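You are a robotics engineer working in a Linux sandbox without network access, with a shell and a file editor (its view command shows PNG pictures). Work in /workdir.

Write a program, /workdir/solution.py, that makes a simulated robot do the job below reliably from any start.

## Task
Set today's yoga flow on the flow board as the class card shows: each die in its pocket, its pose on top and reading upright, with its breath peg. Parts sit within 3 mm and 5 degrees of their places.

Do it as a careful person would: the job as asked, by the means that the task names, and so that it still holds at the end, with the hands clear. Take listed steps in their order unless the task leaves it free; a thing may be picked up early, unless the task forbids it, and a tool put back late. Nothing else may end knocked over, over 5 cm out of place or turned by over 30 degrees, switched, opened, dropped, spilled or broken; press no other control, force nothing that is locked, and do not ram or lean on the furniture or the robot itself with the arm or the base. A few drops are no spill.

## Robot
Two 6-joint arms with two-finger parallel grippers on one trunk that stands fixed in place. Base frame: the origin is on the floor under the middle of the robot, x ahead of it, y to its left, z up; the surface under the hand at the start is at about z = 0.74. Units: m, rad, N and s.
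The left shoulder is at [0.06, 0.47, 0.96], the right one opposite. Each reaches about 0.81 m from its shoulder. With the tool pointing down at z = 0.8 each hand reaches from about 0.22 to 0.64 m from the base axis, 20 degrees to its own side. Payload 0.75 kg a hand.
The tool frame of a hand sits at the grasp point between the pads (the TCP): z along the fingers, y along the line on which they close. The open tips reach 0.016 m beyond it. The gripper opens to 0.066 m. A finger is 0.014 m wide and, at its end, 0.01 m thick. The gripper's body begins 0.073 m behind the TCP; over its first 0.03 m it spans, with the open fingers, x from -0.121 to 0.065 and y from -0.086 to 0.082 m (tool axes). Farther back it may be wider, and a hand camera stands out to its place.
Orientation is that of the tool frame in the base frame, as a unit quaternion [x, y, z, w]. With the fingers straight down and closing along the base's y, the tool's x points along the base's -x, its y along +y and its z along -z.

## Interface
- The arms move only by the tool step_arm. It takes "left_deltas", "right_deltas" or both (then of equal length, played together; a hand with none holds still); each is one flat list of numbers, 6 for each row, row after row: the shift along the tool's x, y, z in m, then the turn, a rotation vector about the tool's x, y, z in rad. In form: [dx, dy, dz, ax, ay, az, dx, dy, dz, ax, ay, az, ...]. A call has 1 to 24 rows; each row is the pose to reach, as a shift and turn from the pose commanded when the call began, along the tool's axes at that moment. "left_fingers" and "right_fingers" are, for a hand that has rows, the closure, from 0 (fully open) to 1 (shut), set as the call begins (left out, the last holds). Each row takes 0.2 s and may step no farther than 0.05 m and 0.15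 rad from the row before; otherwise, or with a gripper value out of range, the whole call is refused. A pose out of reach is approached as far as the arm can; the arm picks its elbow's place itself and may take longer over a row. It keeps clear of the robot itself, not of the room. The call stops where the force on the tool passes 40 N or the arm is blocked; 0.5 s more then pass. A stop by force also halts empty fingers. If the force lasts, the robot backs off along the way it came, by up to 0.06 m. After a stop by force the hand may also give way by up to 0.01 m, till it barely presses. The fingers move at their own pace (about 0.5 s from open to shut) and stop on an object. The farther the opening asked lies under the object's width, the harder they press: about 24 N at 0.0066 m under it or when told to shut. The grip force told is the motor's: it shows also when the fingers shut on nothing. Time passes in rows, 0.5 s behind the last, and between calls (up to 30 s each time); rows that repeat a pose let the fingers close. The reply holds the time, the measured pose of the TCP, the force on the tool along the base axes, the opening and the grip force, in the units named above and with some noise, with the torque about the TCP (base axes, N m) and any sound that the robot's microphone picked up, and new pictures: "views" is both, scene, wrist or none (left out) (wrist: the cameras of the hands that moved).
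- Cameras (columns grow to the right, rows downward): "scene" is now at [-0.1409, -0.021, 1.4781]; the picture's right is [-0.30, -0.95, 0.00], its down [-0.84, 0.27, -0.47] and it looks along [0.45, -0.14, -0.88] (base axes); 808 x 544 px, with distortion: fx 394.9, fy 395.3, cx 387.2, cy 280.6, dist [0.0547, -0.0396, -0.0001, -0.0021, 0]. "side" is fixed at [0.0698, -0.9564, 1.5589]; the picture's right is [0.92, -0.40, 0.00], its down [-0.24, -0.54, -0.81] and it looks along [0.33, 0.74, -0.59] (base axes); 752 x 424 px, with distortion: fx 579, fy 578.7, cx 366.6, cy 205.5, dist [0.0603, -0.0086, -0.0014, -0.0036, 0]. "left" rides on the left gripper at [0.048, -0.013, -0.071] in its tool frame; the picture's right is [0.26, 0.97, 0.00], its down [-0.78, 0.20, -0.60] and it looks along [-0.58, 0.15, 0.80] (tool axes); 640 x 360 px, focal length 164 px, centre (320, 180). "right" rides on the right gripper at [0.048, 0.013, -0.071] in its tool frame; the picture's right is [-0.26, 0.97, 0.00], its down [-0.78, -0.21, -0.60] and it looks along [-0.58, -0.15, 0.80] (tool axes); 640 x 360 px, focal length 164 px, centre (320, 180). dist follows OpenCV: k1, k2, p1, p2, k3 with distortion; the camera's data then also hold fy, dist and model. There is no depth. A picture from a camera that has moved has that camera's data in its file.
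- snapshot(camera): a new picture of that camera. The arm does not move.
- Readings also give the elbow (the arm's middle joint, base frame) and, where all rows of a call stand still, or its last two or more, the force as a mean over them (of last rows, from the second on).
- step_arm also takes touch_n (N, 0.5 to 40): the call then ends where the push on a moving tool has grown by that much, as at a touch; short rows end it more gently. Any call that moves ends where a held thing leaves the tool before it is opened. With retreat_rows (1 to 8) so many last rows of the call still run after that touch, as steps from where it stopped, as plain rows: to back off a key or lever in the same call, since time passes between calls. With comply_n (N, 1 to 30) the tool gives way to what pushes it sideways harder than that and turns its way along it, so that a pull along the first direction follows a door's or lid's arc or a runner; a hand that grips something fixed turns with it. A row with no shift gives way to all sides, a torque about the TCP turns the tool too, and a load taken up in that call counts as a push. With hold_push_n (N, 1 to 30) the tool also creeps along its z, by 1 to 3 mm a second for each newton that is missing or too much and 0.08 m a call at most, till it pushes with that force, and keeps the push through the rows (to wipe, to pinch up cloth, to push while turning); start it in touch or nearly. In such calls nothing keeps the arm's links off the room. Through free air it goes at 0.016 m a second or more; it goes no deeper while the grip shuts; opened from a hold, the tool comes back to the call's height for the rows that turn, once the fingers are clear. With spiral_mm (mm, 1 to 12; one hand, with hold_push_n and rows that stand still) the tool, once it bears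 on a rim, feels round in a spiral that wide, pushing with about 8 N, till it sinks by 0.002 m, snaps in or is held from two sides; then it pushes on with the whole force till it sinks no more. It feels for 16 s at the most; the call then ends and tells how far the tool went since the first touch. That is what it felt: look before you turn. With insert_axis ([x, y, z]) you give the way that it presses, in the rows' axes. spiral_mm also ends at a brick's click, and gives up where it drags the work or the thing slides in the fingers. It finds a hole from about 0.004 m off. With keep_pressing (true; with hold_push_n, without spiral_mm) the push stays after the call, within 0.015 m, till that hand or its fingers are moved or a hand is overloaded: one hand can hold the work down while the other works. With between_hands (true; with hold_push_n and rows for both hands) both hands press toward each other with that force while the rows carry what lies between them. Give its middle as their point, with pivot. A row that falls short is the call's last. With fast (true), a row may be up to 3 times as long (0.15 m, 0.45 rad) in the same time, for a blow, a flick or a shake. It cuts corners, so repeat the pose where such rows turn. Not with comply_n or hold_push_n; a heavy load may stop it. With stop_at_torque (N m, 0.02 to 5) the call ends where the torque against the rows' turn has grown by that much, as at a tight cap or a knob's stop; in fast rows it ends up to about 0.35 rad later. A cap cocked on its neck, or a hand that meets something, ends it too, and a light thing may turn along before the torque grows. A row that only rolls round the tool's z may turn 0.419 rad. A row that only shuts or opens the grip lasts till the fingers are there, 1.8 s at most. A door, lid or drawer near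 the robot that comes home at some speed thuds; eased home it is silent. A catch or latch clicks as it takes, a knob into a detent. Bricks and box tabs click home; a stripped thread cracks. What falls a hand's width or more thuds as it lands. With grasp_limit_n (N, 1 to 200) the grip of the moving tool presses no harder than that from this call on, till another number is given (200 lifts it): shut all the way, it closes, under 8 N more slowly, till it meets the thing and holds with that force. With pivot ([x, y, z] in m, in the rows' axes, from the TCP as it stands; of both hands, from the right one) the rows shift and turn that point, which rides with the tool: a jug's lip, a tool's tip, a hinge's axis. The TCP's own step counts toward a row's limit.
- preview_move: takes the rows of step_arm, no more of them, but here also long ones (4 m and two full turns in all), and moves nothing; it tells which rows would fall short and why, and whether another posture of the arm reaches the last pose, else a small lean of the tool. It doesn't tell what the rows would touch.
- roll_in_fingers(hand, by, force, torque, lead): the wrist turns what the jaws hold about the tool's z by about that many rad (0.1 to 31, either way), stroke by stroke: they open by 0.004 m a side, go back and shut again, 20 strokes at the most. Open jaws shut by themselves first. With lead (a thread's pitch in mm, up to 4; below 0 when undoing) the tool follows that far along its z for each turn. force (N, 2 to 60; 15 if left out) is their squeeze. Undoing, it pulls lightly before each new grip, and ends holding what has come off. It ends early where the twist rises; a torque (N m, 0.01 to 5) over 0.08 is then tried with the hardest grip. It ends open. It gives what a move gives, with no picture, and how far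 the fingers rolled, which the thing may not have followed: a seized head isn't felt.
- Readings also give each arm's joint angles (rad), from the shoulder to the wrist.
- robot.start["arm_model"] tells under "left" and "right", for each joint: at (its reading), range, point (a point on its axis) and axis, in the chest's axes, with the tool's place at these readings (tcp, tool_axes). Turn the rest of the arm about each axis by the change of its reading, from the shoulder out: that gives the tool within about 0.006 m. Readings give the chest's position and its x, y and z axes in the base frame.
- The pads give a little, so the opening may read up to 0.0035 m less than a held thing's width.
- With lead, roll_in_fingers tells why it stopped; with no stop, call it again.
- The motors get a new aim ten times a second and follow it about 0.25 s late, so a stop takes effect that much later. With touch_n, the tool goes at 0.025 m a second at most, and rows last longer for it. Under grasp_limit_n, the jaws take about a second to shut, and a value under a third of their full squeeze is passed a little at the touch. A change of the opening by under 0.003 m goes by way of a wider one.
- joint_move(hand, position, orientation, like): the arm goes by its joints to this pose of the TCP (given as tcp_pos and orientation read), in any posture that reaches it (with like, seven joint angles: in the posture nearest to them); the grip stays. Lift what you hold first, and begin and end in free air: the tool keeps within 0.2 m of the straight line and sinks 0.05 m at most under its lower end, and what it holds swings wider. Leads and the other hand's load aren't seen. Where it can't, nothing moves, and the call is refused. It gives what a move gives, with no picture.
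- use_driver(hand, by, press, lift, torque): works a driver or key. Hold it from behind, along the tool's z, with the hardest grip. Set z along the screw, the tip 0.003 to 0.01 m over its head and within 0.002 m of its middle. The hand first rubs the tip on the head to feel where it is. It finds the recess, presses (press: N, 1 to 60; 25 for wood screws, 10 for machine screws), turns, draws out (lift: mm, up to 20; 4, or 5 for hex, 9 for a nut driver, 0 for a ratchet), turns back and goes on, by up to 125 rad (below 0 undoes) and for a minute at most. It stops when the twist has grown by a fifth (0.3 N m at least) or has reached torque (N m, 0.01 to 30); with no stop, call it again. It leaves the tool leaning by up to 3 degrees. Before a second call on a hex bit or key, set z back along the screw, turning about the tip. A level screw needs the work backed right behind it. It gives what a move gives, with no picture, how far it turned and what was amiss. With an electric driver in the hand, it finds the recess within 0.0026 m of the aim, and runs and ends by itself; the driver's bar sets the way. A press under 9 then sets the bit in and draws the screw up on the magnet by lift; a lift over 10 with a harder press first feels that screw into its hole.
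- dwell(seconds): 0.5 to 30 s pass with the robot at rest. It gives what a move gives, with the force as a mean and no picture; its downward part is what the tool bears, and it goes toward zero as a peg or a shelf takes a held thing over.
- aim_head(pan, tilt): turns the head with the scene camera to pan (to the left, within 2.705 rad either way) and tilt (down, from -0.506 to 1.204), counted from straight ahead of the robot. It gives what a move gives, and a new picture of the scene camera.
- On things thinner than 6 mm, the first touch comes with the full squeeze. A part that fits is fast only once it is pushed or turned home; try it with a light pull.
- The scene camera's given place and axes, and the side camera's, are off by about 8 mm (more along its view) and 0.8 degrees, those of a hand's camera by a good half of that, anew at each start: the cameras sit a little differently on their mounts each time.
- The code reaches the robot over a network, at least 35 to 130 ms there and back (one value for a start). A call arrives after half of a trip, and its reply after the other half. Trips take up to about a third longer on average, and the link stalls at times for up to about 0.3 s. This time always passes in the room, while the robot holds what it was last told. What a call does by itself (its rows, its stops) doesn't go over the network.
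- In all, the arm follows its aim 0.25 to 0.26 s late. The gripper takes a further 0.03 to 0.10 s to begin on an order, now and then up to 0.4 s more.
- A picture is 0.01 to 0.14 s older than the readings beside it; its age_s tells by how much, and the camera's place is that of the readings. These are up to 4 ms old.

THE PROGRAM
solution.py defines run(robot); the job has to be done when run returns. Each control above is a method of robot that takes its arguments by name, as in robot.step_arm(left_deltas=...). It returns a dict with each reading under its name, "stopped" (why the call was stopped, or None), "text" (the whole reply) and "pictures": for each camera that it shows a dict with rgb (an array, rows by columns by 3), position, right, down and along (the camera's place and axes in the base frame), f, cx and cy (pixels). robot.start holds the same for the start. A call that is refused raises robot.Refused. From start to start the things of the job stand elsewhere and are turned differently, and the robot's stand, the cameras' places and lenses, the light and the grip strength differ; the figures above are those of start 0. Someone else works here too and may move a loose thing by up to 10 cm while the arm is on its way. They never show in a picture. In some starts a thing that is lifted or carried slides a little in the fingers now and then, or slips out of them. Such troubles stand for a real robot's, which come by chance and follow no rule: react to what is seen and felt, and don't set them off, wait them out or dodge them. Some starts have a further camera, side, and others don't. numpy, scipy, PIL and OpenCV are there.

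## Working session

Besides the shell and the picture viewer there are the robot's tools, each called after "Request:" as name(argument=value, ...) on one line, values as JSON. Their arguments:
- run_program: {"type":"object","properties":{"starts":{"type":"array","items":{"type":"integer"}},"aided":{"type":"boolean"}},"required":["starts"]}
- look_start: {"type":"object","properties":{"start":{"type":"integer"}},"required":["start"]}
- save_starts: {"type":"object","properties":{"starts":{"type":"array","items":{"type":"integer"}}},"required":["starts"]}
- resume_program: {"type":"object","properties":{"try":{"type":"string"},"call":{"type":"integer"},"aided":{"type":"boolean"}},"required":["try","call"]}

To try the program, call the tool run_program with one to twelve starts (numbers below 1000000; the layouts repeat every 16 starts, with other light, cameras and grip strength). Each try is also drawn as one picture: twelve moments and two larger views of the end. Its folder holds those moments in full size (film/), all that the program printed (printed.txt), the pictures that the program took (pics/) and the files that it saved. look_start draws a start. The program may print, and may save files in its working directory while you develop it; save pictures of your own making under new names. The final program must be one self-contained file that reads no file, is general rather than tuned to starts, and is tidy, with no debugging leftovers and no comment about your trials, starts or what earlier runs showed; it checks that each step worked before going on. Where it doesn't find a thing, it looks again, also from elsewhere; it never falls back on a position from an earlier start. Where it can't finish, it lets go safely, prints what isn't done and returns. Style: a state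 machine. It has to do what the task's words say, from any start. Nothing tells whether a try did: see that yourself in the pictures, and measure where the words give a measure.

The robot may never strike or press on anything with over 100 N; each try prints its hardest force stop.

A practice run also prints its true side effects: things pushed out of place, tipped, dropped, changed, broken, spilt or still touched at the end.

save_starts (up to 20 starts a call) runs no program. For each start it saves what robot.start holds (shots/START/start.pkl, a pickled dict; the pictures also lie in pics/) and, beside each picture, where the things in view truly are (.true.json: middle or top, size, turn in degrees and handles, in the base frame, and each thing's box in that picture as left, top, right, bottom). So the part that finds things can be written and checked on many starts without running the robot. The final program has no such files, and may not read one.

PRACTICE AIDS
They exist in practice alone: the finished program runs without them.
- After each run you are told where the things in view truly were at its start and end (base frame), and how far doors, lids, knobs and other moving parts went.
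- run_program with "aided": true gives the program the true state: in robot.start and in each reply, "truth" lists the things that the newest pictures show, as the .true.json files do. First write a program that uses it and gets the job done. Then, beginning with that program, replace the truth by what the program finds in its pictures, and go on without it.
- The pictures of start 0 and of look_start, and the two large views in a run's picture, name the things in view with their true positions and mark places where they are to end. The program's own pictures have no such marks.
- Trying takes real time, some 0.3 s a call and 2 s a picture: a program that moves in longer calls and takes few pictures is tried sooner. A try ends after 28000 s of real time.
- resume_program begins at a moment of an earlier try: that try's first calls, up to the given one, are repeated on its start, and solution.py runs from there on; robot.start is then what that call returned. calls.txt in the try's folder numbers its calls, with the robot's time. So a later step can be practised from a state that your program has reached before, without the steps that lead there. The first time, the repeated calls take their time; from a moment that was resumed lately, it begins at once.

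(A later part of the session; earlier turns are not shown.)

```bash
cd /workdir; cat src/plan.py src/survey.py
```

```text
# ---------------------------------------------------------------- room for the hand

def box_points(low, high, spacing):
    """Points on the faces of a box."""
    points = grid(*[np.linspace(a, b, int(np.ceil((b - a) / spacing)) + 1) for a, b in zip(low, high)])
    return points[(np.isclose(points, low) | np.isclose(points, high)).any(1)]


def filled(corners, spacing):
    """Points that fill the convex body with these corners."""
    t = np.linspace(0, 1, 16)[:, None, None, None]
    points = np.r_[corners, (t * corners + (1 - t) * corners[:, None]).reshape(-1, 3)]
    return points[np.unique(np.round(points / spacing), axis=0, return_index=True)[1]]


@functools.lru_cache(None)
def gripper_points(hand, opening):
    """Points on the gripper, in the tool frame."""
    y = SIDE[hand] * 0.013
    boxes = HAND_BOXES + [((0.036, y - 0.015, -0.092), (0.066, y + 0.015, -0.064))]
    return np.concatenate([box_points(np.subtract(low, 0.004), np.add(high, 0.004), 0.013) for low, high in boxes] + [
        filled(finger_points(piece, opening, side), spacing) for side in (-1, 1)
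        for piece, spacing in zip(FINGER_PIECES, (0.005, 0.012, 0.012))])


class Terrain:
    """Height maps of what stands round about, grown by each of the margins. Loose parts also grow upward."""
    CELL, ORIGIN, SHAPE = 0.002, np.array([-0.1, -0.95]), (550, 950)

    def __init__(self, fixed, loose):
        self.maps = []
        for margin in RISK_BY_MARGIN:
            heights = np.full(self.SHAPE, TABLE, np.float32)
            bodies = [(corners[:, 2].max(), corners) for corners in fixed]
            bodies += [(corners[:, 2].max() + margin, corners) for corners in loose]
            for top, corners in sorted(bodies, key=lambda body: body[0]):
                outline = ((corners[:, None, :2] + margin * RING[::2, :2] - self.ORIGIN) / self.CELL).reshape(-1, 2)
                cv2.fillConvexPoly(heights, cv2.convexHull(np.round(outline[:, ::-1] * 4).astype(np.int32)), float(top), shift=2)
            self.maps.append(heights)

    def headroom(self, points):
        """Least height of the points over each map."""
        i, j = np.clip(((points[:, :2] - self.ORIGIN) / self.CELL + 0.5).astype(int), 0, np.subtract(self.SHAPE, 1)).T
        return [(points[:, 2] - heights[i, j]).min() for heights in self.maps]

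    def risk(self, points):
        return next((risk for risk, room in zip(RISK_BY_MARGIN.values(), self.headroom(points)) if room > -0.001), np.inf)


def strain(hand, q):
    """How awkward a posture is; without limit where the joints end or the hand's camera block would meet the forearm."""
    if q is None or (q > Q_HIGH).any() or (q < Q_LOW).any():
        return np.inf
    if q[4] > 1.3:
        forearm = (rz(-SIDE[hand] * q[5]) @ ry(-q[4]))[:, 2]
        if np.linalg.norm(np.cross(CAMERA_BLOCK + HAND * UP, forearm), axis=1)[CAMERA_BLOCK @ forearm < 0].min(initial=1) < 0.048:
            return np.inf
    near_ends = 0.6 * (max(q[1] - 1.1, 0) / 0.095) ** 2 + 0.4 * (max(0.8 - q[2], 0) / 0.42) ** 2 + 0.6 * max(0.6 - q[4], 0)
    return 0.05 * q[3] ** 2 + 0.01 * q[5] ** 2 + near_ends


def pose_cost(arm, G, opening, terrain):
    """The cost of bringing the tool straight down to G."""
    cost = strain(arm.hand, arm.joints(G))
    if cost < np.inf:
        cost = max(cost, strain(arm.hand, arm.joints(moved(G, HOVER * UP))))
    return cost + terrain.risk(apply(G, gripper_points(arm.hand, opening))) if cost < np.inf else cost


def joint_path(hand, stops):
    """Joint angles in even steps through the stops, each step short enough for one row."""
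    path = [stops[0]]
    for a, b in zip(stops, stops[1:]):
        poses = [fk(hand, q) for q in np.linspace(a, b, 9)]
        distance, angle = 8 * np.max([gap(A, B) for A, B in zip(poses, poses[1:])], 0)
        path.extend(np.linspace(a, b, int(np.ceil(max(distance / 0.028, angle / 0.105))) + 1)[1:])
    return path


def raised(arm, T, height):
    """Joint angles for the tool lifted to at least that height, and drawn toward the shoulder if it must be."""
    T = moved(T, max(0.0, height - T[2, 3]) * UP)
    inward = unit((SHOULDER[arm.hand] - T[:3, 3]) * [1, 1, 0])
    postures = (arm.joints(moved(T, k * 0.015 * inward)) for k in range(12))
    return next((q for q in postures if q is not None and q[2] > 0.33), None)


def route(arm, G, terrain, points):
    """The lowest way to G along which these points of the tool stay well above everything, or None."""
    def headroom(q):
        return terrain.headroom(apply(arm.placed(q), points))[0]

    goal = arm.joints(G)
    wanted = min(0.02, headroom(arm.q) - 0.003, headroom(goal) - 0.003)
    for height in (0.0, 0.84, 0.87, 0.9, 0.94, 1.0, 1.06):
        stops = [arm.q, raised(arm, arm.T, height), raised(arm, G, height), goal]
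        if all(q is not None for q in stops):
            path = joint_path(arm.hand, stops)
            if all(headroom(q) >= wanted and headroom((q + before) / 2) >= wanted and q[4] > 0.1
                   for before, q in zip(path, path[1:])):
                return path[1:]
    return None


# ---------------------------------------------------------------- series of grasps

class Kind:
    """What all dice or all pegs share. A hold is the attitude of a held part as seen from the hand's heading."""

    def __init__(self, name, sight, corners, sink, holds, spins, tilt_costs):
        self.name, self.sight, self.corners, self.sink, self.spins = name, sight, corners, sink, spins
        self.foot, self.radius = -corners[:, 2].min(), corners[:, 0].max()
        self.holds, self.widths, self.slacks, self.grip_costs, self.rest_costs = (np.array(column) for column in zip(*holds))
        self.tilts, self.tilt_costs = np.radians(list(tilt_costs)), np.array(list(tilt_costs.values()))
        marks = np.eye(3) if len(spins) == 1 else UP
        attitudes = np.round([rz(yaw) @ hold @ marks for yaw in YAWS for hold in self.holds], 2).reshape(len(YAWS) * len(holds), -1)
        self.rests = np.unique(attitudes + 0.0, axis=0, return_inverse=True)[1].reshape(len(YAWS), -1)
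        self.swings = [(h, t) + landing for h, hold in enumerate(self.holds) for t, tilt in enumerate(self.tilts)
                       for landing in self.landings(ry(tilt - np.pi) @ hold)]

    def opening(self, h):
        return min(self.widths[h] + 0.012, FULL_OPENING)

    def landings(self, R):
        """Holds and tilts in which a part with attitude R in the tool can be let go, and by what angle it then settles."""
        for t, tilt in enumerate(self.tilts):
            cosines = ((self.holds * (ry(np.pi - tilt) @ R)).sum((1, 2)) - 1) / 2
            h = int(cosines.argmax())
            angle = np.arccos(min(cosines[h], 1))
            if angle < self.slacks[h]:
                yield h, t, angle

    def grasps(self, W):
        """Holds, tilts and tool poses with which a part at pose W can be gripped."""
        frames = [(h, W[:3, :3] @ spin @ hold.T) for spin in self.spins for h, hold in enumerate(self.holds)]
        upmost = max(frame[2, 2] for _, frame in frames)
        return [(h, t, pose(frame @ ry(np.pi - tilt), W[:3, 3]) @ pose(p=-GRIP))
                for h, frame in frames if frame[2, 2] > upmost - 0.01 for t, tilt in enumerate(self.tilts)]

    def alike(self, A, B):
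        """Whether two sightings may be of a part that has not moved; a die looks much the same after half a turn."""
        spins = self.spins if len(self.spins) > 1 else (np.eye(3), rz(np.pi))
        return gap(A, B)[0] < 0.008 and min(gap(A @ pose(spin), B)[1] for spin in spins) < 0.3

    def gripped(self, H):
        """The pose in the tool that the closing fingers give a part: in their middle, and a peg square to them."""
        axis = unit(H[:3, 2] * (1, 0, 1))
        return pose(H[:3, :3] if len(self.spins) == 1 else ry(np.arctan2(axis[0], axis[2])), H[:3, 3] * (1, 0, 1))

    def resting(self, R, place):
        """The pose with attitude R in which the part touches the table at this place."""
        return pose(R, (place[0], place[1], TABLE - (self.corners @ R[2]).min()))


YAWS = np.arange(24) * np.pi / 12
DIE = Kind("die", sight_die, DIE_CORNERS, POCKET_DEPTH,
           [(turn, 0.04, 0.55, 0.0, 0.0) for turn in TURNS] + [(rz(np.pi / 4) @ turn, 0.055, 0.2, 1.5, 0.0) for turn in TURNS],
           [np.eye(3)], {-30: 0.1, -15: 0.05, 0: 0.02, 15: 0.0, 30: 0.0, 45: 0.05, 55: 0.15})
PEG = Kind("peg", sight_peg, np.r_[HEAD_CORNERS, STEM_CORNERS], -STEM_END - HEAD_HALF,
           [(ry(k * np.pi / 2), 2 * HEAD_RADIUS, 0.16, 0.0, cost) for k, cost in enumerate((1.0, 0.0, 0.5, 0.0))],
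           [rz(yaw) for yaw in YAWS], {-40: 0.4, -30: 0.3, 0: 0.2, 15: 0.05, 30: 0.0, 40: 0.1, 50: 0.3, 60: 0.5})


def settling_cost(angle):
    return 2.0 * angle ** 2


class Planner:
    """The cheapest series of grasps that brings a part to its goal, by way of free spots on the table where need be."""

    def __init__(self, arms, terrain, kind, goal, spots, shunned):
        self.arms, self.terrain, self.kind, self.goal, self.spots, self.shunned = arms, terrain, kind, goal, spots, shunned
        finish = np.full((len(arms), len(kind.holds), len(kind.tilts)), np.inf)
        for h, t, G in kind.grasps(goal):
            finish[:, h, t] = np.minimum(finish[:, h, t], [self.cost(arm, G, h) + kind.tilt_costs[t] for arm in arms])
        self.direct = self.by_swinging(finish, 0.01)
        self.held, self.parked = self.direct, None

    def cost(self, arm, G, h):
        cost = pose_cost(arm, G, self.kind.opening(h), self.terrain)
        for hand, failed in self.shunned if cost < np.inf else []:
            distance, angle = gap(G, failed)
            cost += 0.7 * (hand == arm.hand and distance < 0.02 and angle < 0.4)
        return cost

    def by_swinging(self, ends, slack):
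        """The cost to go of each hold and tilt, given that of letting go in each."""
        held = np.full_like(ends, np.inf)
        for h, t, h2, t2, angle in self.kind.swings:
            if angle < slack:
                held[:, h, t] = np.minimum(held[:, h, t], ends[:, h2, t2] + settling_cost(angle))
        return held

    def add_spots(self):
        """Lets the plan set the part down and take it anew. The axes are arm, spot, yaw, hold and tilt."""
        kind = self.kind
        if self.parked is not None or not len(self.spots):
            return
        reach = np.array([[[[self.cost(arm, tool(kind.resting(kind.holds[1], spot)[:3, 3], yaw, tilt) @ pose(p=-GRIP), 0)
                             for tilt in kind.tilts] for yaw in YAWS] for spot in self.spots] for arm in self.arms])
        reach = (reach + kind.tilt_costs)[:, :, :, None]
        for _ in range(3):
            taken = (reach + (self.held + kind.grip_costs[:, None])[:, None, None]).min((0, 4))
            best = np.stack([taken[:, kind.rests == k].min(1) for k in range(kind.rests.max() + 1)], 1)
            self.parked = reach + (best[:, kind.rests] + REGRASP_COST + kind.rest_costs)[None, ..., None]
            self.held = np.minimum(self.direct, self.by_swinging(self.parked.min((1, 2)), np.inf))

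    def pick(self, W, near=None):
        """The cost of the whole plan, and the arm, the tool pose and the hold of its first grasp, rather one `near` to hand."""
        def first(arm, G, h, t):
            handy = near is not None and arm is near[0] and gap(G, near[1])[1] < 0.2
            return self.cost(arm, G, h) + self.kind.grip_costs[h] + self.kind.tilt_costs[t] - 0.3 * handy

        def cheapest():
            options = [(self.held[a, h, t] + first(arm, G, h, t), arm, G, h)
                       for h, t, G in self.kind.grasps(W) for a, arm in enumerate(self.arms) if self.held[a, h, t] < np.inf]
            return min(options, key=lambda option: option[0], default=(np.inf, None, None, None))

        if cheapest()[0] > REGRASP_COST + 0.3:
            self.add_spots()
        return cheapest()

    def put(self, arm, H, h):
        """Where to bring the part that the arm holds at H: its pose there (None if nowhere), and whether that is its goal."""
        kind = self.kind
        options = [(self.cost(arm, moved(W @ inv(H), 0.003 * UP), h), W, True) for W in (self.goal @ pose(spin) for spin in kind.spins)]
        if min(cost for cost, _, _ in options) > REGRASP_COST + 0.3:
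            self.add_spots()
        for h2, t, angle in kind.landings(H[:3, :3]) if self.parked is not None else []:
            R = kind.holds[h2] if angle < 0.2 else ry(np.pi - kind.tilts[t]) @ H[:3, :3]
            costs = np.minimum(self.parked[self.arms.index(arm), :, :, h2, t], 50) + settling_cost(angle)
            for index in np.argsort(costs, None)[:40 if costs.min() < 50 else None]:
                s, k = np.unravel_index(index, costs.shape)
                W = kind.resting(rz(YAWS[k]) @ R, self.spots[s])
                options.append((costs[s, k] + 0.5 * self.cost(arm, W @ inv(H), h), W, False))
        cost, W, final = min(options, key=lambda option: option[0])
        return W if cost < np.inf else None, final


def filling_order(arms, terrain, board, places):
    """Tables by the set of filled places (a bit each) and the next place: what filling it costs, and what it costs the rest."""
    count = len(places)
    sets = np.arange(2 ** count)
    members = (sets[:, None] >> np.arange(count)) & 1
    ways = []
    for place in places:
        kind = place.kind
        costs = [(pose_cost(arm, G, kind.opening(h), terrain) + kind.tilt_costs[t] + kind.grip_costs[h], arm, G, h)
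                 for h, t, G in kind.grasps(board @ place.P) for arm in arms]
        ways.append([(cost, apply(G, gripper_points(arm.hand, kind.opening(h)))) for cost, arm, G, h in costs if cost < np.inf])
    risks = [np.zeros((len(options), count)) for options in ways]
    for j, other in enumerate(places):
        obstacle = Terrain([], [apply(board @ other.P, other.kind.corners)])
        for i, options in enumerate(ways):
            risks[i][:, j] = [min(obstacle.risk(points), 10) for _, points in options]
    step = np.zeros((len(sets), count))
    for i, options in enumerate(ways):
        step[:, i] = np.min([cost + (members * row).max(1) for (cost, _), row in zip(options, risks[i])] + [np.full(len(sets), 10)], 0)
    is_die = np.array([place.kind is DIE for place in places])
    total = step + 0.1 * np.outer(~members[:, is_die].all(1), ~is_die) + np.where(members, np.inf, 0)
    to_go = np.zeros(len(sets))
    for filled_set in sets[-2::-1]:
        total[filled_set] += to_go[filled_set | 1 << np.arange(count)]
        to_go[filled_set] = total[filled_set].min()
    return step, total - to_go[:, None]


# ---------------------------------------------------------------- the table from above

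def table_gain(view):
    """Gains of the colour channels that make the bare table neutral grey."""
    uv = view.project(grid(np.arange(0.3, 0.62, 0.01), np.arange(-0.3, 0.38, 0.01), [TABLE]))
    rgb = sample(view.rgb, uv[view.clear(uv)]) + 1
    plain = (np.abs(rgb / rgb.sum(1, keepdims=True) - 1 / 3).max(1) < 0.07) & (rgb.mean(1) > 45)
    return GREY / np.median(rgb[plain] if plain.sum() > 20 else rgb, 0)


def top_view(view, picture, z):
    """A grid of level points at height z over the work area, and the picture's values there."""
    xs, ys = (np.arange(low - 0.05, high + 0.1, 0.005) for low, high in WORK_AREA.T)
    points = grid(xs, ys, [z]).reshape(len(xs), len(ys), 3)
    uv = view.project(points)
    return points, sample(picture, uv) * view.clear(uv)


def corners_of(half):
    """Corners of a box whose frame lies in the middle of its top."""
    return grid((-half[0], half[0]), (-half[1], half[1]), (-2 * half[2], 0))


def slab_guess(view, wood, half):
    """Where a slab of this size shows best as wood with none round it: score and pose of its top."""
    points, plan = top_view(view, wood, TABLE + 2 * half[2])
    steps = np.arange(-50, 51) * 0.005
    best = (-1.0, None)
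    for yaw in np.arange(60) * np.pi / 60:
        outside = (np.abs(grid(steps, steps) @ rz(yaw)[:2, :2]) - half[:2]).max(1).reshape(len(steps), -1)
        inside, ring = outside < 0, (outside > 0.002) & (outside < 0.03)
        _, score, _, (j, i) = cv2.minMaxLoc(cv2.filter2D(plan, -1, inside / inside.sum() - ring / ring.sum(), borderType=0))
        if score > best[0]:
            best = (score, pose(rz(yaw), points[i, j]))
    return best


def find_board(view, lean):
    """The fit of the board, for each way round that it may lie, the better first; `lean` is the doubt of the camera."""
    score, W = slab_guess(view, view.colour("wood"), BOARD_HALF)
    if score < 0.35:
        return []
    fits = []
    for turn in (0, np.pi):
        T = inv(view.T) @ W @ pose(rz(turn))
        prior = resting_belief(view, (0.02, 0.02, lean), (lean, lean, 0.1))
        fits.append(fit_pose(view, T, board_matches(view, view.blocked), (5, 4, 3, 2, 2), prior, T[:3, 3]))
    return sorted(fits, key=lambda fit: -fit.count)


def find_woodwork(view, known):
    """The peg holder's pose (or None) and the outlines of any other wooden things, given the corners of the known things."""
    hidden = np.zeros_like(view.blocked)
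    for corners in known:
        view.draw(hidden, apply(inv(view.T), corners))
    wood = view.colour("wood") * (1 - view.colour("orange")) * (cv2.dilate(hidden, np.ones((5, 5), np.uint8)) == 0)
    score, holder = slab_guess(view, wood, HOLDER_HALF)
    if score > 0.55:
        creases = box_creases(HOLDER_HALF - BOARD_ROUND, 0.005)
        creases[0] -= HOLDER_HALF[2] * UP
        T = inv(view.T) @ holder

        def match(T, reach):
            return colour_edges(view, T, *rounded_outline(creases, BOARD_ROUND, inv(T)[:3, 3]), reach, hidden, "wood")
        holder = view.T @ fit_pose(view, T, match, (5, 3, 2), resting_belief(view, (0.02, 0.02, 0.001), (0.003, 0.003, 0.1)), T[:3, 3]).T
        wood = wood * (view.draw(np.zeros_like(hidden), apply(inv(view.T) @ holder, corners_of(HOLDER_HALF * 1.1))) == 0)
    points, plan = top_view(view, wood, TABLE + 0.01)
    solid = cv2.morphologyEx(((plan > 0.5) & (points[..., 0] > 0.28)).astype(np.uint8), cv2.MORPH_CLOSE, np.ones((3, 3), np.uint8))
    count, labels, stats, _ = cv2.connectedComponentsWithStats(cv2.morphologyEx(solid, cv2.MORPH_OPEN, np.ones((5, 5), np.uint8)))
    return holder if score > 0.55 else None, [points[labels == k] for k in range(1, count) if stats[k, cv2.CC_STAT_AREA] > 40]


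def free_spots(view):
    """Places with plenty of bare table round them, the roomiest first."""
    level = view.rgb.mean(-1) / GREY
    points, plan = top_view(view, view.colour("grey") * ((level > 0.55) & (level < 1.5)), TABLE)
    room = cv2.distanceTransform(cv2.medianBlur((plan > 0.5).astype(np.uint8), 3), cv2.DIST_L2, 5) * 0.005
    room *= (points[..., 0] > 0.28) & (points[..., 0] < 0.5) & (points[..., 1] > -0.33) & (points[..., 1] < 0.42)
    spots = []
    while room.max() > 0.04 and len(spots) < 9:
        spots.append(points[np.unravel_index(room.argmax(), room.shape)])
        room *= np.linalg.norm(points - spots[-1], axis=-1) > 0.07
    return spots


# ---------------------------------------------------------------- the class card

def dot_row(view):
    """The six breath dots from left to right, as places and colours, or None."""
    height = TABLE + CARD_DOTS * np.cos(CARD_LEAN)
    dots = []
    for colour in BREATHS:
        _, _, stats, middles = cv2.connectedComponentsWithStats(solid_patches(view, colour))
        for area, p in zip(stats[1:, cv2.CC_STAT_AREA], view.on_plane(middles[1:], height)):
            if 0.02 < np.sqrt(area) * apply(inv(view.T), p)[2] / view.f[0] < 0.045:
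                dots.append((p, colour))
    places = np.array([p for p, _ in dots])
    for first in places:
        for last in places:
            if abs(np.linalg.norm(last - first) - (SLOTS - 1) * CARD_PITCH) < 0.025 and first[1] > last[1]:
                misses = np.linalg.norm(np.linspace(first, last, SLOTS)[:, None] - places, axis=-1)
                if misses.min(1).max() < 0.008:
                    return [dots[k] for k in misses.argmin(1)]
    return None


def read_card(view):
    """The card's pose (x to the right, y up its face from its foot) and for each slot the die, its face and the breath."""
    dots = dot_row(view)
    if dots is None:
        return None, None
    places = np.array([p for p, _ in dots])
    card = pose(rz(heading(places[-1] - places[0])) @ rx(np.pi / 2 - CARD_LEAN), places.mean(0)) @ pose(p=(0, -CARD_DOTS, 0))
    shifts = grid(*[np.linspace(-0.006, 0.006, 9)] * 2, [0])
    flow = []
    for place, breath in dots:
        cells = np.c_[FACE_CELLS * CARD_SCALE + [0, CARD_TILES - CARD_DOTS], np.zeros(len(FACE_CELLS))] + shifts[:, None]
        uv = view.project(place + cells @ card[:3, :3].T)
        colour = max(DICE, key=lambda colour: sample(view.colour(colour), uv).mean())
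        level = normalised(ink_level(sample(view.rgb, uv), colour))
        scores = [(level @ normalised(printed(name, FACE_CELLS, 0.0015))).max() for name in DICE[colour]]
        if max(scores) < 0.55:
            return None, None
        flow.append((colour, FACE_POSE.index(int(np.argmax(scores))), breath))
    return (card, flow) if len({colour for colour, _, _ in flow}) == SLOTS else (None, None)
```

```bash
cd /workdir; cat src/see.py
```

```text
# ---------------------------------------------------------------- dice

# A face's frame holds its right, its up and its normal. Opposite faces show the same pose.
FACES = [np.eye(3), rx(np.pi)] + [rz(k * np.pi / 2) @ np.roll(np.eye(3), 1, 0) for k in range(4)]
FACE_POSE = (0, 0, 1, 2, 1, 2)
TURNS = [np.round(rz(k * np.pi / 2) @ face.T) for face in FACES for k in range(4)]
DIE_CREASES = box_creases(np.full(3, DIE_HALF - DIE_ROUND), 0.003)
DIE_CORNERS = grid(*[(-DIE_HALF, DIE_HALF)] * 3)
FACE_CELLS = grid(*[np.linspace(-0.017, 0.017, 24)] * 2)


def printed(name, xy, blur):
    """Ink of a pose at points of its face, blurred by so many metres."""
    cell = 2 * DIE_HALF / FONT.shape[1]
    face = cv2.GaussianBlur(FONT[POSES.index(name)], (0, 0), blur / cell)
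    return sample(face, (xy * [1, -1] + DIE_HALF) / cell - 0.5)


def stroke_edges(name):
    """Points on the outline of a pose's figure, with the direction into the ink."""
    xy = grid(np.arange(-0.018, 0.018, 0.0002), np.arange(-0.006, 0.018, 0.0002))
    xy = xy[np.abs(printed(name, xy, 0.0005) - 0.5) < 0.04]
    xy = xy[np.unique(np.round(xy / 0.0025), axis=0, return_index=True)[1]]
    slope = [printed(name, xy + d, 0.0008) - printed(name, xy - d, 0.0008) for d in 0.0004 * np.eye(2)]
    return np.c_[xy, np.full(len(xy), DIE_HALF)], unit(np.c_[slope[0], slope[1], np.zeros(len(xy))])


STROKES = {name: stroke_edges(name) for name in POSES}


def ink_level(rgb, colour):
    return -rgb[..., :2].mean(-1) if colour == "yellow" else rgb.min(-1)


def normalised(rows, floor=1e-6):
    rows = rows - rows.mean(-1, keepdims=True)
    return rows / np.sqrt((rows ** 2).sum(-1, keepdims=True) + floor ** 2 * rows.shape[-1])


def facing(T, least):
    """The faces of a die at pose T (camera frame) that show, with the cosine of their slant."""
    eye = inv(T)[:3, 3]
    slants = [unit(eye - DIE_HALF * face[:, 2]) @ face[:, 2] for face in FACES]
    return [(k, slant) for k, slant in enumerate(slants) if slant > least]


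def ink_score(view, T, colour, mask):
    """How well the faces in view show the poses that this die would show there, up to 1."""
    total = weights = 0.0
    for k, slant in facing(T, 0.15):
        uv = view.pixels(apply(T, np.c_[FACE_CELLS, np.full(len(FACE_CELLS), DIE_HALF)] @ FACES[k].T))
        free = view.clear(uv, mask)
        if free.mean() > 0.3:
            blur = max(0.0006, 0.7 * T[2, 3] / view.f[0] / np.sqrt(slant))
            wanted = printed(DICE[colour][FACE_POSE[k]], FACE_CELLS[free], blur)
            weight = free.mean() * slant ** 1.5
            total += weight * normalised(wanted) @ normalised(ink_level(sample(view.rgb, uv[free]), colour), 0.02 * GREY)
            weights += weight
    return total / (weights + 0.02)


def die_matches(view, colour, mask):
    def match(T, reach):
        outline = rounded_outline(DIE_CREASES, DIE_ROUND, inv(T)[:3, 3])
        if colour == "black":
            found = [weighted(bright_edges(view, T, *outline, reach, mask, 0.06), 0.5)]
        else:
            found = [colour_edges(view, T, *outline, reach, mask, colour)]
        for k, _ in facing(T, 0.3) if T[2, 3] < 0.0016 * view.f[0] else []:
            X, into = (part @ FACES[k].T for part in STROKES[DICE[colour][FACE_POSE[k]]])
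            bright = -into if colour == "yellow" else into
            found.append(bright_edges(view, T, X, np.cross(into, FACES[k][:, 2]), bright, reach, mask, 0.05))
        return joined(*found)
    return match


def die_guesses(view, colour, height, allowed, count):
    """Poses of a die whose top face, at that height, matches the picture best."""
    cell = 0.002
    xs, ys = (np.arange(low, high, cell) for low, high in WORK_AREA.T)
    points = grid(xs, ys, [height]).reshape(len(xs), len(ys), 3)
    Y = apply(inv(view.T), points)
    uv = view.pixels(Y)
    shown = view.clear(uv) & (Y[..., 2] > 0.02) & (view.T[2, 3] - height > 0.25 * np.linalg.norm(Y, axis=-1))
    rgb = sample(view.rgb, uv)
    level = ink_level(rgb, colour)
    if colour == "black":
        ink = cv2.dilate(level, np.ones((13, 13), np.uint8))
        own = ramp(rgb.max(-1), 0.72 * ink, 0.55 * ink) * ramp(rgb.max(-1) - level, 0.22 * ink, 0.12 * ink)
    else:
        own = sample(view.colour(colour), uv)
    gate = cv2.blur(own * shown, (17, 17), borderType=cv2.BORDER_CONSTANT) * allowed(points)
    places = np.argwhere(gate[9:-9, 9:-9] > 0.25) + 9
    disc = grid(*[np.arange(-9, 10)] * 2)
    disc = disc[np.linalg.norm(disc, axis=1) < 9.3]
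    patches = normalised(level[tuple(np.moveaxis(places[:, None] + disc, -1, 0))], 0.04 * GREY)
    if not len(places):
        return []
    blur = max(0.001, 0.8 * np.median(Y[..., 2][tuple(places.T)]) / view.f[0])
    turns = [rz(yaw) @ FACES[k].T for k in (0, 2, 3) for yaw in np.arange(48) * np.pi / 24]
    wanted = [printed(name, np.concatenate([disc * cell @ rz(yaw)[:2, :2] for yaw in np.arange(48) * np.pi / 24]), blur)
              for name in DICE[colour]]
    scores = patches @ normalised(np.reshape(wanted, (len(turns), -1))).T * ramp(gate[tuple(places.T)], 0.1, 0.45)[:, None]
    guesses = []
    for _ in range(count):
        i, k = np.unravel_index(scores.argmax(), scores.shape)
        if scores[i, k] > 0.35:
            guesses.append((scores[i, k], pose(turns[k], points[tuple(places[i])] - DIE_HALF * UP)))
        scores[np.abs(places - places[i]).max(1) < 3] = 0
    return guesses


def resting_belief(view, shift, turn):
    return belief(shift, turn, view.T[:3, :3].T)


def find_die(view, colour, levels):
    """The die's pose in the base frame and its score. `levels` are heights it may rest on, each with where that holds."""
    best = (0.0, None)
    for floor, allowed in levels:
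        for _, W in die_guesses(view, colour, floor + 2 * DIE_HALF, allowed, 3):
            T = inv(view.T) @ W
            loose = 1 if floor == TABLE else 3
            prior = resting_belief(view, (0.006, 0.006, 0.002 * loose), (0.02 * loose, 0.02 * loose, 0.15))
            fit = fit_pose(view, T, die_matches(view, colour, view.blocked), (3, 3, 2, 2), prior, T[:3, 3])
            score, k = max((ink_score(view, fit.T @ pose(turn), colour, view.blocked), k) for k, turn in enumerate(TURNS))
            score *= ramp(fit.support, 0.2, 0.6)
            if score > best[0]:
                best = (score, view.T @ fit.T @ pose(TURNS[k]))
    return best


# ---------------------------------------------------------------- pegs

RING = np.array([rz(a)[:, 0] for a in np.arange(28) * np.pi / 14])
HEAD_CORNERS = np.concatenate([RING * r + z * UP for r, z in (
    (HEAD_RADIUS, HEAD_ROUND - HEAD_HALF), (HEAD_RADIUS, HEAD_HALF - HEAD_ROUND),
    (HEAD_RADIUS - HEAD_ROUND, -HEAD_HALF), (HEAD_RADIUS - HEAD_ROUND, HEAD_HALF))])
STEM_CORNERS = np.concatenate([RING * STEM_RADIUS + z * UP for z in (-HEAD_HALF, STEM_END)])


def cylinder_outline(radius, low, high, rounding, eye):
    """Outline of an upright cylinder with rounded rims, seen from `eye`."""
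    core = radius - rounding
    ends = np.repeat([[0, 0, -1.0], [0, 0, 1.0]], len(RING), 0)
    ring = np.tile(RING, (2, 1))
    parts = [rounded_outline((ring * core + np.where(ends < 0, low + rounding, high - rounding) * UP, ring, ends), rounding, eye)]
    if np.hypot(*eye[:2]) > 1.5 * radius:
        heights = np.linspace(low + rounding, high - rounding, 10)[1:-1, None] * UP
        for side in (-1, 1):
            n = rz(heading(eye) + side * np.arccos(radius / np.hypot(*eye[:2])))[:, 0]
            parts.append((n * radius + heights, np.tile(UP, (8, 1)), np.tile(n, (8, 1))))
    return joined(*parts)


def peg_matches(view, colour, mask):
    def match(T, reach):
        outline = cylinder_outline(HEAD_RADIUS, -HEAD_HALF, HEAD_HALF, HEAD_ROUND, inv(T)[:3, 3])
        return colour_edges(view, T, *outline, reach, mask, colour)
    return match


def head_surface():
    """Points on a peg's head, with their normals and the area that each stands for."""
    side = [(n * HEAD_RADIUS + z * UP, n, [1.0] * 3) for n in RING for z in np.linspace(-0.007, 0.007, 5)]
    ends = [(n * r + s * HEAD_HALF * UP, s * UP, [r / 0.008] * 3) for n in RING for r in (0.003, 0.005, 0.007) for s in (-1, 1)]
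    X, n, area = np.moveaxis(np.array(side + ends), 1, 0)
    return X, n, area[:, 0]


HEAD_SURFACE = head_surface()


def peg_masks(view, T):
    """The pixels of a peg's head and of as much of its stem as shows."""
    head, stem = (view.draw(np.zeros_like(view.blocked), apply(T, corners)) for corners in (HEAD_CORNERS, STEM_CORNERS))
    return (head & ~stem, stem) if inv(T)[2, 3] < -HEAD_HALF else (head, stem & ~head)


def lit_from_above(view, T, mask):
    """Correlation of a head's brightness with how far its surface faces up."""
    X, n, area = HEAD_SURFACE
    uv = view.pixels(apply(T, X))
    weight = area * np.maximum((unit(inv(T)[:3, 3] - X) * n).sum(1), 0) * view.clear(uv, mask) + 1e-9
    level = np.log(sample(view.rgb, uv).max(-1) + 10)
    spread = np.cov(level, np.maximum(n @ (view.T @ T)[2, :3], 0), aweights=weight)
    return spread[0, 1] / np.sqrt((spread[0, 0] + 0.002) * (spread[1, 1] + 0.002))


def peg_score(view, T, colour, own):
    """How well a peg at this pose covers its patch `own` and no more, with a little for its stem and its shading."""
    head, stem = peg_masks(view, T)
    left, top, w, h = cv2.boundingRect(head | stem)
    if w * h == 0:
        return 0.0
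    shading = lit_from_above(view, T, view.blocked | stem)
    reach = 1 + int(0.003 * view.f[0] / T[2, 3])
    window = np.s_[max(0, top - reach):top + h + reach, max(0, left - reach):left + w + reach]
    head, stem, free, own = head[window], stem[window], view.blocked[window] == 0, own[window]
    near = (cv2.dilate(head, np.ones((2 * reach + 1,) * 2, np.uint8)) > 0) & free
    overlap = (own * head)[near].sum() / (np.maximum(own, head)[near].sum() + 0.15 * (head > free).sum() + 1)
    wood = (view.colour("wood")[window] - own)[(stem > 0) & free]
    return overlap * (0.9 + 0.3 * shading + 0.3 * (wood - 0.4).sum() / (len(wood) + 0.05 * head.sum() + 1))


def peg_attitudes(floor):
    """The ways a peg can rest, each with its handicap: on its stem, seated, on its head or on its side."""
    yield np.eye(3), floor - STEM_END, 0.0
    if floor == BOARD_TOP:
        yield np.eye(3), floor + HEAD_HALF, 0.0
    yield rx(np.pi), floor + HEAD_HALF, 0.2
    for yaw in np.arange(6) * np.pi / 6:
        yield rz(yaw) @ ry(np.pi / 2), floor + HEAD_RADIUS, 0.12


def solid_patches(view, colour):
    """The pixels of that colour, with the gleams inside them filled in."""
    own = cv2.morphologyEx((view.colour(colour) > 0.45).astype(np.uint8), cv2.MORPH_CLOSE, np.ones((3, 3), np.uint8))
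    outlines, _ = cv2.findContours(own, cv2.RETR_EXTERNAL, cv2.CHAIN_APPROX_SIMPLE)
    return cv2.drawContours(own, outlines, -1, 1, -1) & (view.blocked == 0)


def patch_middles(own):
    """Middles of the patches, each with its inner radius in pixels and the size of the whole patch."""
    _, labels, stats, _ = cv2.connectedComponentsWithStats(own)
    depth = cv2.GaussianBlur(cv2.distanceTransform(np.pad(own, 1), cv2.DIST_L2, 5)[1:-1, 1:-1], (0, 0), 1)
    for _ in range(40):
        _, radius, _, (u, v) = cv2.minMaxLoc(depth)
        if radius < 1.2:
            return
        radius, area, middle = radius + 0.8, stats[labels[v, u], cv2.CC_STAT_AREA], np.array([u, v])
        patch = np.argwhere(labels == labels[v, u])[:, ::-1]
        for _ in range(3):
            middle = patch[np.linalg.norm(patch - middle, axis=1) < 1.5 * radius].mean(0)
        yield middle, radius, area
        cv2.circle(depth, tuple(middle.round().astype(int).tolist()), int(1.7 * radius + 1), 0, -1)
        depth[v, u] = 0
        if area > 40 * radius ** 2 or radius > 45:
            depth[labels == labels[v, u]] = 0


def on_table(view, p):
    """Whether bare table shows round this place, as it does not round a pattern on the floor."""
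    uv = view.project(np.concatenate([RING * r for r in (0.022, 0.032)]) + p)
    return sample(view.colour("grey"), uv[view.clear(uv)]).sum() > 0.3 * view.clear(uv).sum()


def find_pegs(view, colour, levels, farthest):
    """Scores and poses (base frame) of the pegs of that colour, the best first."""
    own, pegs = solid_patches(view, colour), []
    for uv, radius, area in patch_middles(own):
        best = (0.0, None)
        for floor, allowed in levels:
            for R, height, handicap in peg_attitudes(floor):
                W = pose(R, view.on_plane(uv, height))
                T = inv(view.T) @ W
                size = HEAD_RADIUS * view.f[0] / T[2, 3]
                if not (0.4 < radius / size < 1.9 and area < 25 * size ** 2 and np.linalg.norm(T[:3, 3]) < farthest
                        and allowed(W[:3, 3]) and (floor > TABLE or on_table(view, W[:3, 3]))):
                    continue
                prior = resting_belief(view, (0.006, 0.006, 0.003), (0.02, 0.02, 0.3))
                reach = int(np.clip(0.4 * size, 2, 7))
                fit = fit_pose(view, T, peg_matches(view, colour, view.blocked), (reach + 1, reach, 2, 2), prior, T[:3, 3])
                for T in [fit.T, fit.T @ pose(rx(np.pi))] if abs(R[2, 2]) < 0.5 else [fit.T]:
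                    W = view.T @ T
                    score = peg_score(view, T, colour, own) * (0.7 + 0.3 * fit.support) - handicap - ((W[2, 3] - height) / 0.025) ** 2
                    if score > best[0]:
                        best = (score, W)
        if best[0] > 0.4:
            pegs.append(best)
    kept = []
    for score, W in sorted(pegs, key=lambda peg: -peg[0]):
        if all(np.linalg.norm(W[:2, 3] - other[:2, 3]) > 0.016 for _, other in kept):
            kept.append((score, W))
    return kept


# ---------------------------------------------------------------- things seen again

def refit(view, T, match, prior, shakes):
    """The fit from near pose T; if that is poor, the best of the fits from T shaken in these ways."""
    def fit_from(start):
        return fit_pose(view, start, match, (9, 6, 4, 3, 2, 2), prior, T[:3, 3], T)

    fit = fit_from(T)
    if fit.support < 0.7:
        fit = max([fit] + [fit_from(pose(rot(x[3:]) @ T[:3, :3], T[:3, 3] + x[:3])) for x in shakes], key=lambda fit: fit.count)
    return fit


def sight_die(view, T, colour, prior, shakes):
    """Score and pose (camera frame) of a die that is believed to be near T."""
    fit = refit(view, T, die_matches(view, colour, view.blocked), prior, shakes)
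    score, k = max((ink_score(view, fit.T @ pose(turn), colour, view.blocked) - 0.04 * (k > 0), k) for k, turn in enumerate(TURNS))
    if k > 0:
        fit = refit(view, fit.T @ pose(TURNS[k]), die_matches(view, colour, view.blocked), prior, [])
    return score * ramp(fit.support, 0.2, 0.6), fit.T


def held_peg_matches(view, colour):
    """Near by, the stem shows too, and an end of the head that is seen at a slant gleams and loses its colour."""
    def match(T, reach):
        eye = inv(T)[:3, 3]
        head = cylinder_outline(HEAD_RADIUS, -HEAD_HALF, HEAD_HALF, HEAD_ROUND, eye)
        gleams = (head[2][:, 2] * np.sign(eye[2]) > 0.3) & (abs(unit(eye)[2]) < 0.65)
        found = [colour_edges(view, T, *(part[~gleams] for part in head), reach, view.blocked, colour)]
        if reach <= 4:
            stem = cylinder_outline(STEM_RADIUS, STEM_END, -HEAD_HALF, 0.001, eye)
            behind_head = view.draw(view.blocked.copy(), apply(T, HEAD_CORNERS * 1.08))
            found += [any_edges(view, T, *stem, reach, behind_head),
                      weighted(any_edges(view, T, *(part[gleams] for part in head), reach, view.blocked), 0.6)]
        return joined(*found)
    return match


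def sight_peg(view, T, colour, prior, shakes):
    fit = refit(view, T, held_peg_matches(view, colour), prior, shakes)
    return peg_score(view, fit.T, colour, solid_patches(view, colour)) * ramp(fit.support, 0.1, 0.45), fit.T


def set_board_matches(view, dice, others):
    """Matches of the board and of the dice in its pockets; `others` are corners (base frame) of what hides some of it."""
    def hidden_by(bodies, mask):
        mask = mask.copy()
        for corners in bodies:
            view.draw(mask, corners)
        return cv2.dilate(mask, np.ones((3, 3), np.uint8))

    behind_others = hidden_by([apply(inv(view.T), corners) for corners in others], view.blocked)

    def match(T, reach):
        found = [board_matches(view, hidden_by([apply(T @ P, DIE_CORNERS) for _, P in dice], behind_others))(T, reach)]
        for colour, P in dice:
            X, uv, n, w = die_matches(view, colour, behind_others)(T @ P, reach)
            found.append((apply(P, X), uv, n, 0.15 * w))
        return joined(*found)
    return match


def likely_turns(view, T, pivot, span):
    """The board's pose turned about the pivot in the ways that best put wood inside its outline and none outside."""
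    X, along, outward = rounded_outline(BOARD_CREASES, BOARD_ROUND, inv(T)[:3, 3])
    _, n, ahead = image_normals(view, T, X, along, outward)
    wood = cv2.GaussianBlur(view.colour("wood"), (0, 0), 2)

    def score(T):
        uv = view.pixels(apply(T, X))
        return ((sample(wood, uv - 5 * n) - sample(wood, uv + 5 * n)) * (ahead & view.clear(uv))).sum()

    turned = [pose(p=pivot) @ pose(rot(w)) @ pose(p=-pivot) @ T for w in grid(*[np.linspace(-span, span, 7)] * 3)]
    return sorted(turned, key=score)[-5:]
```

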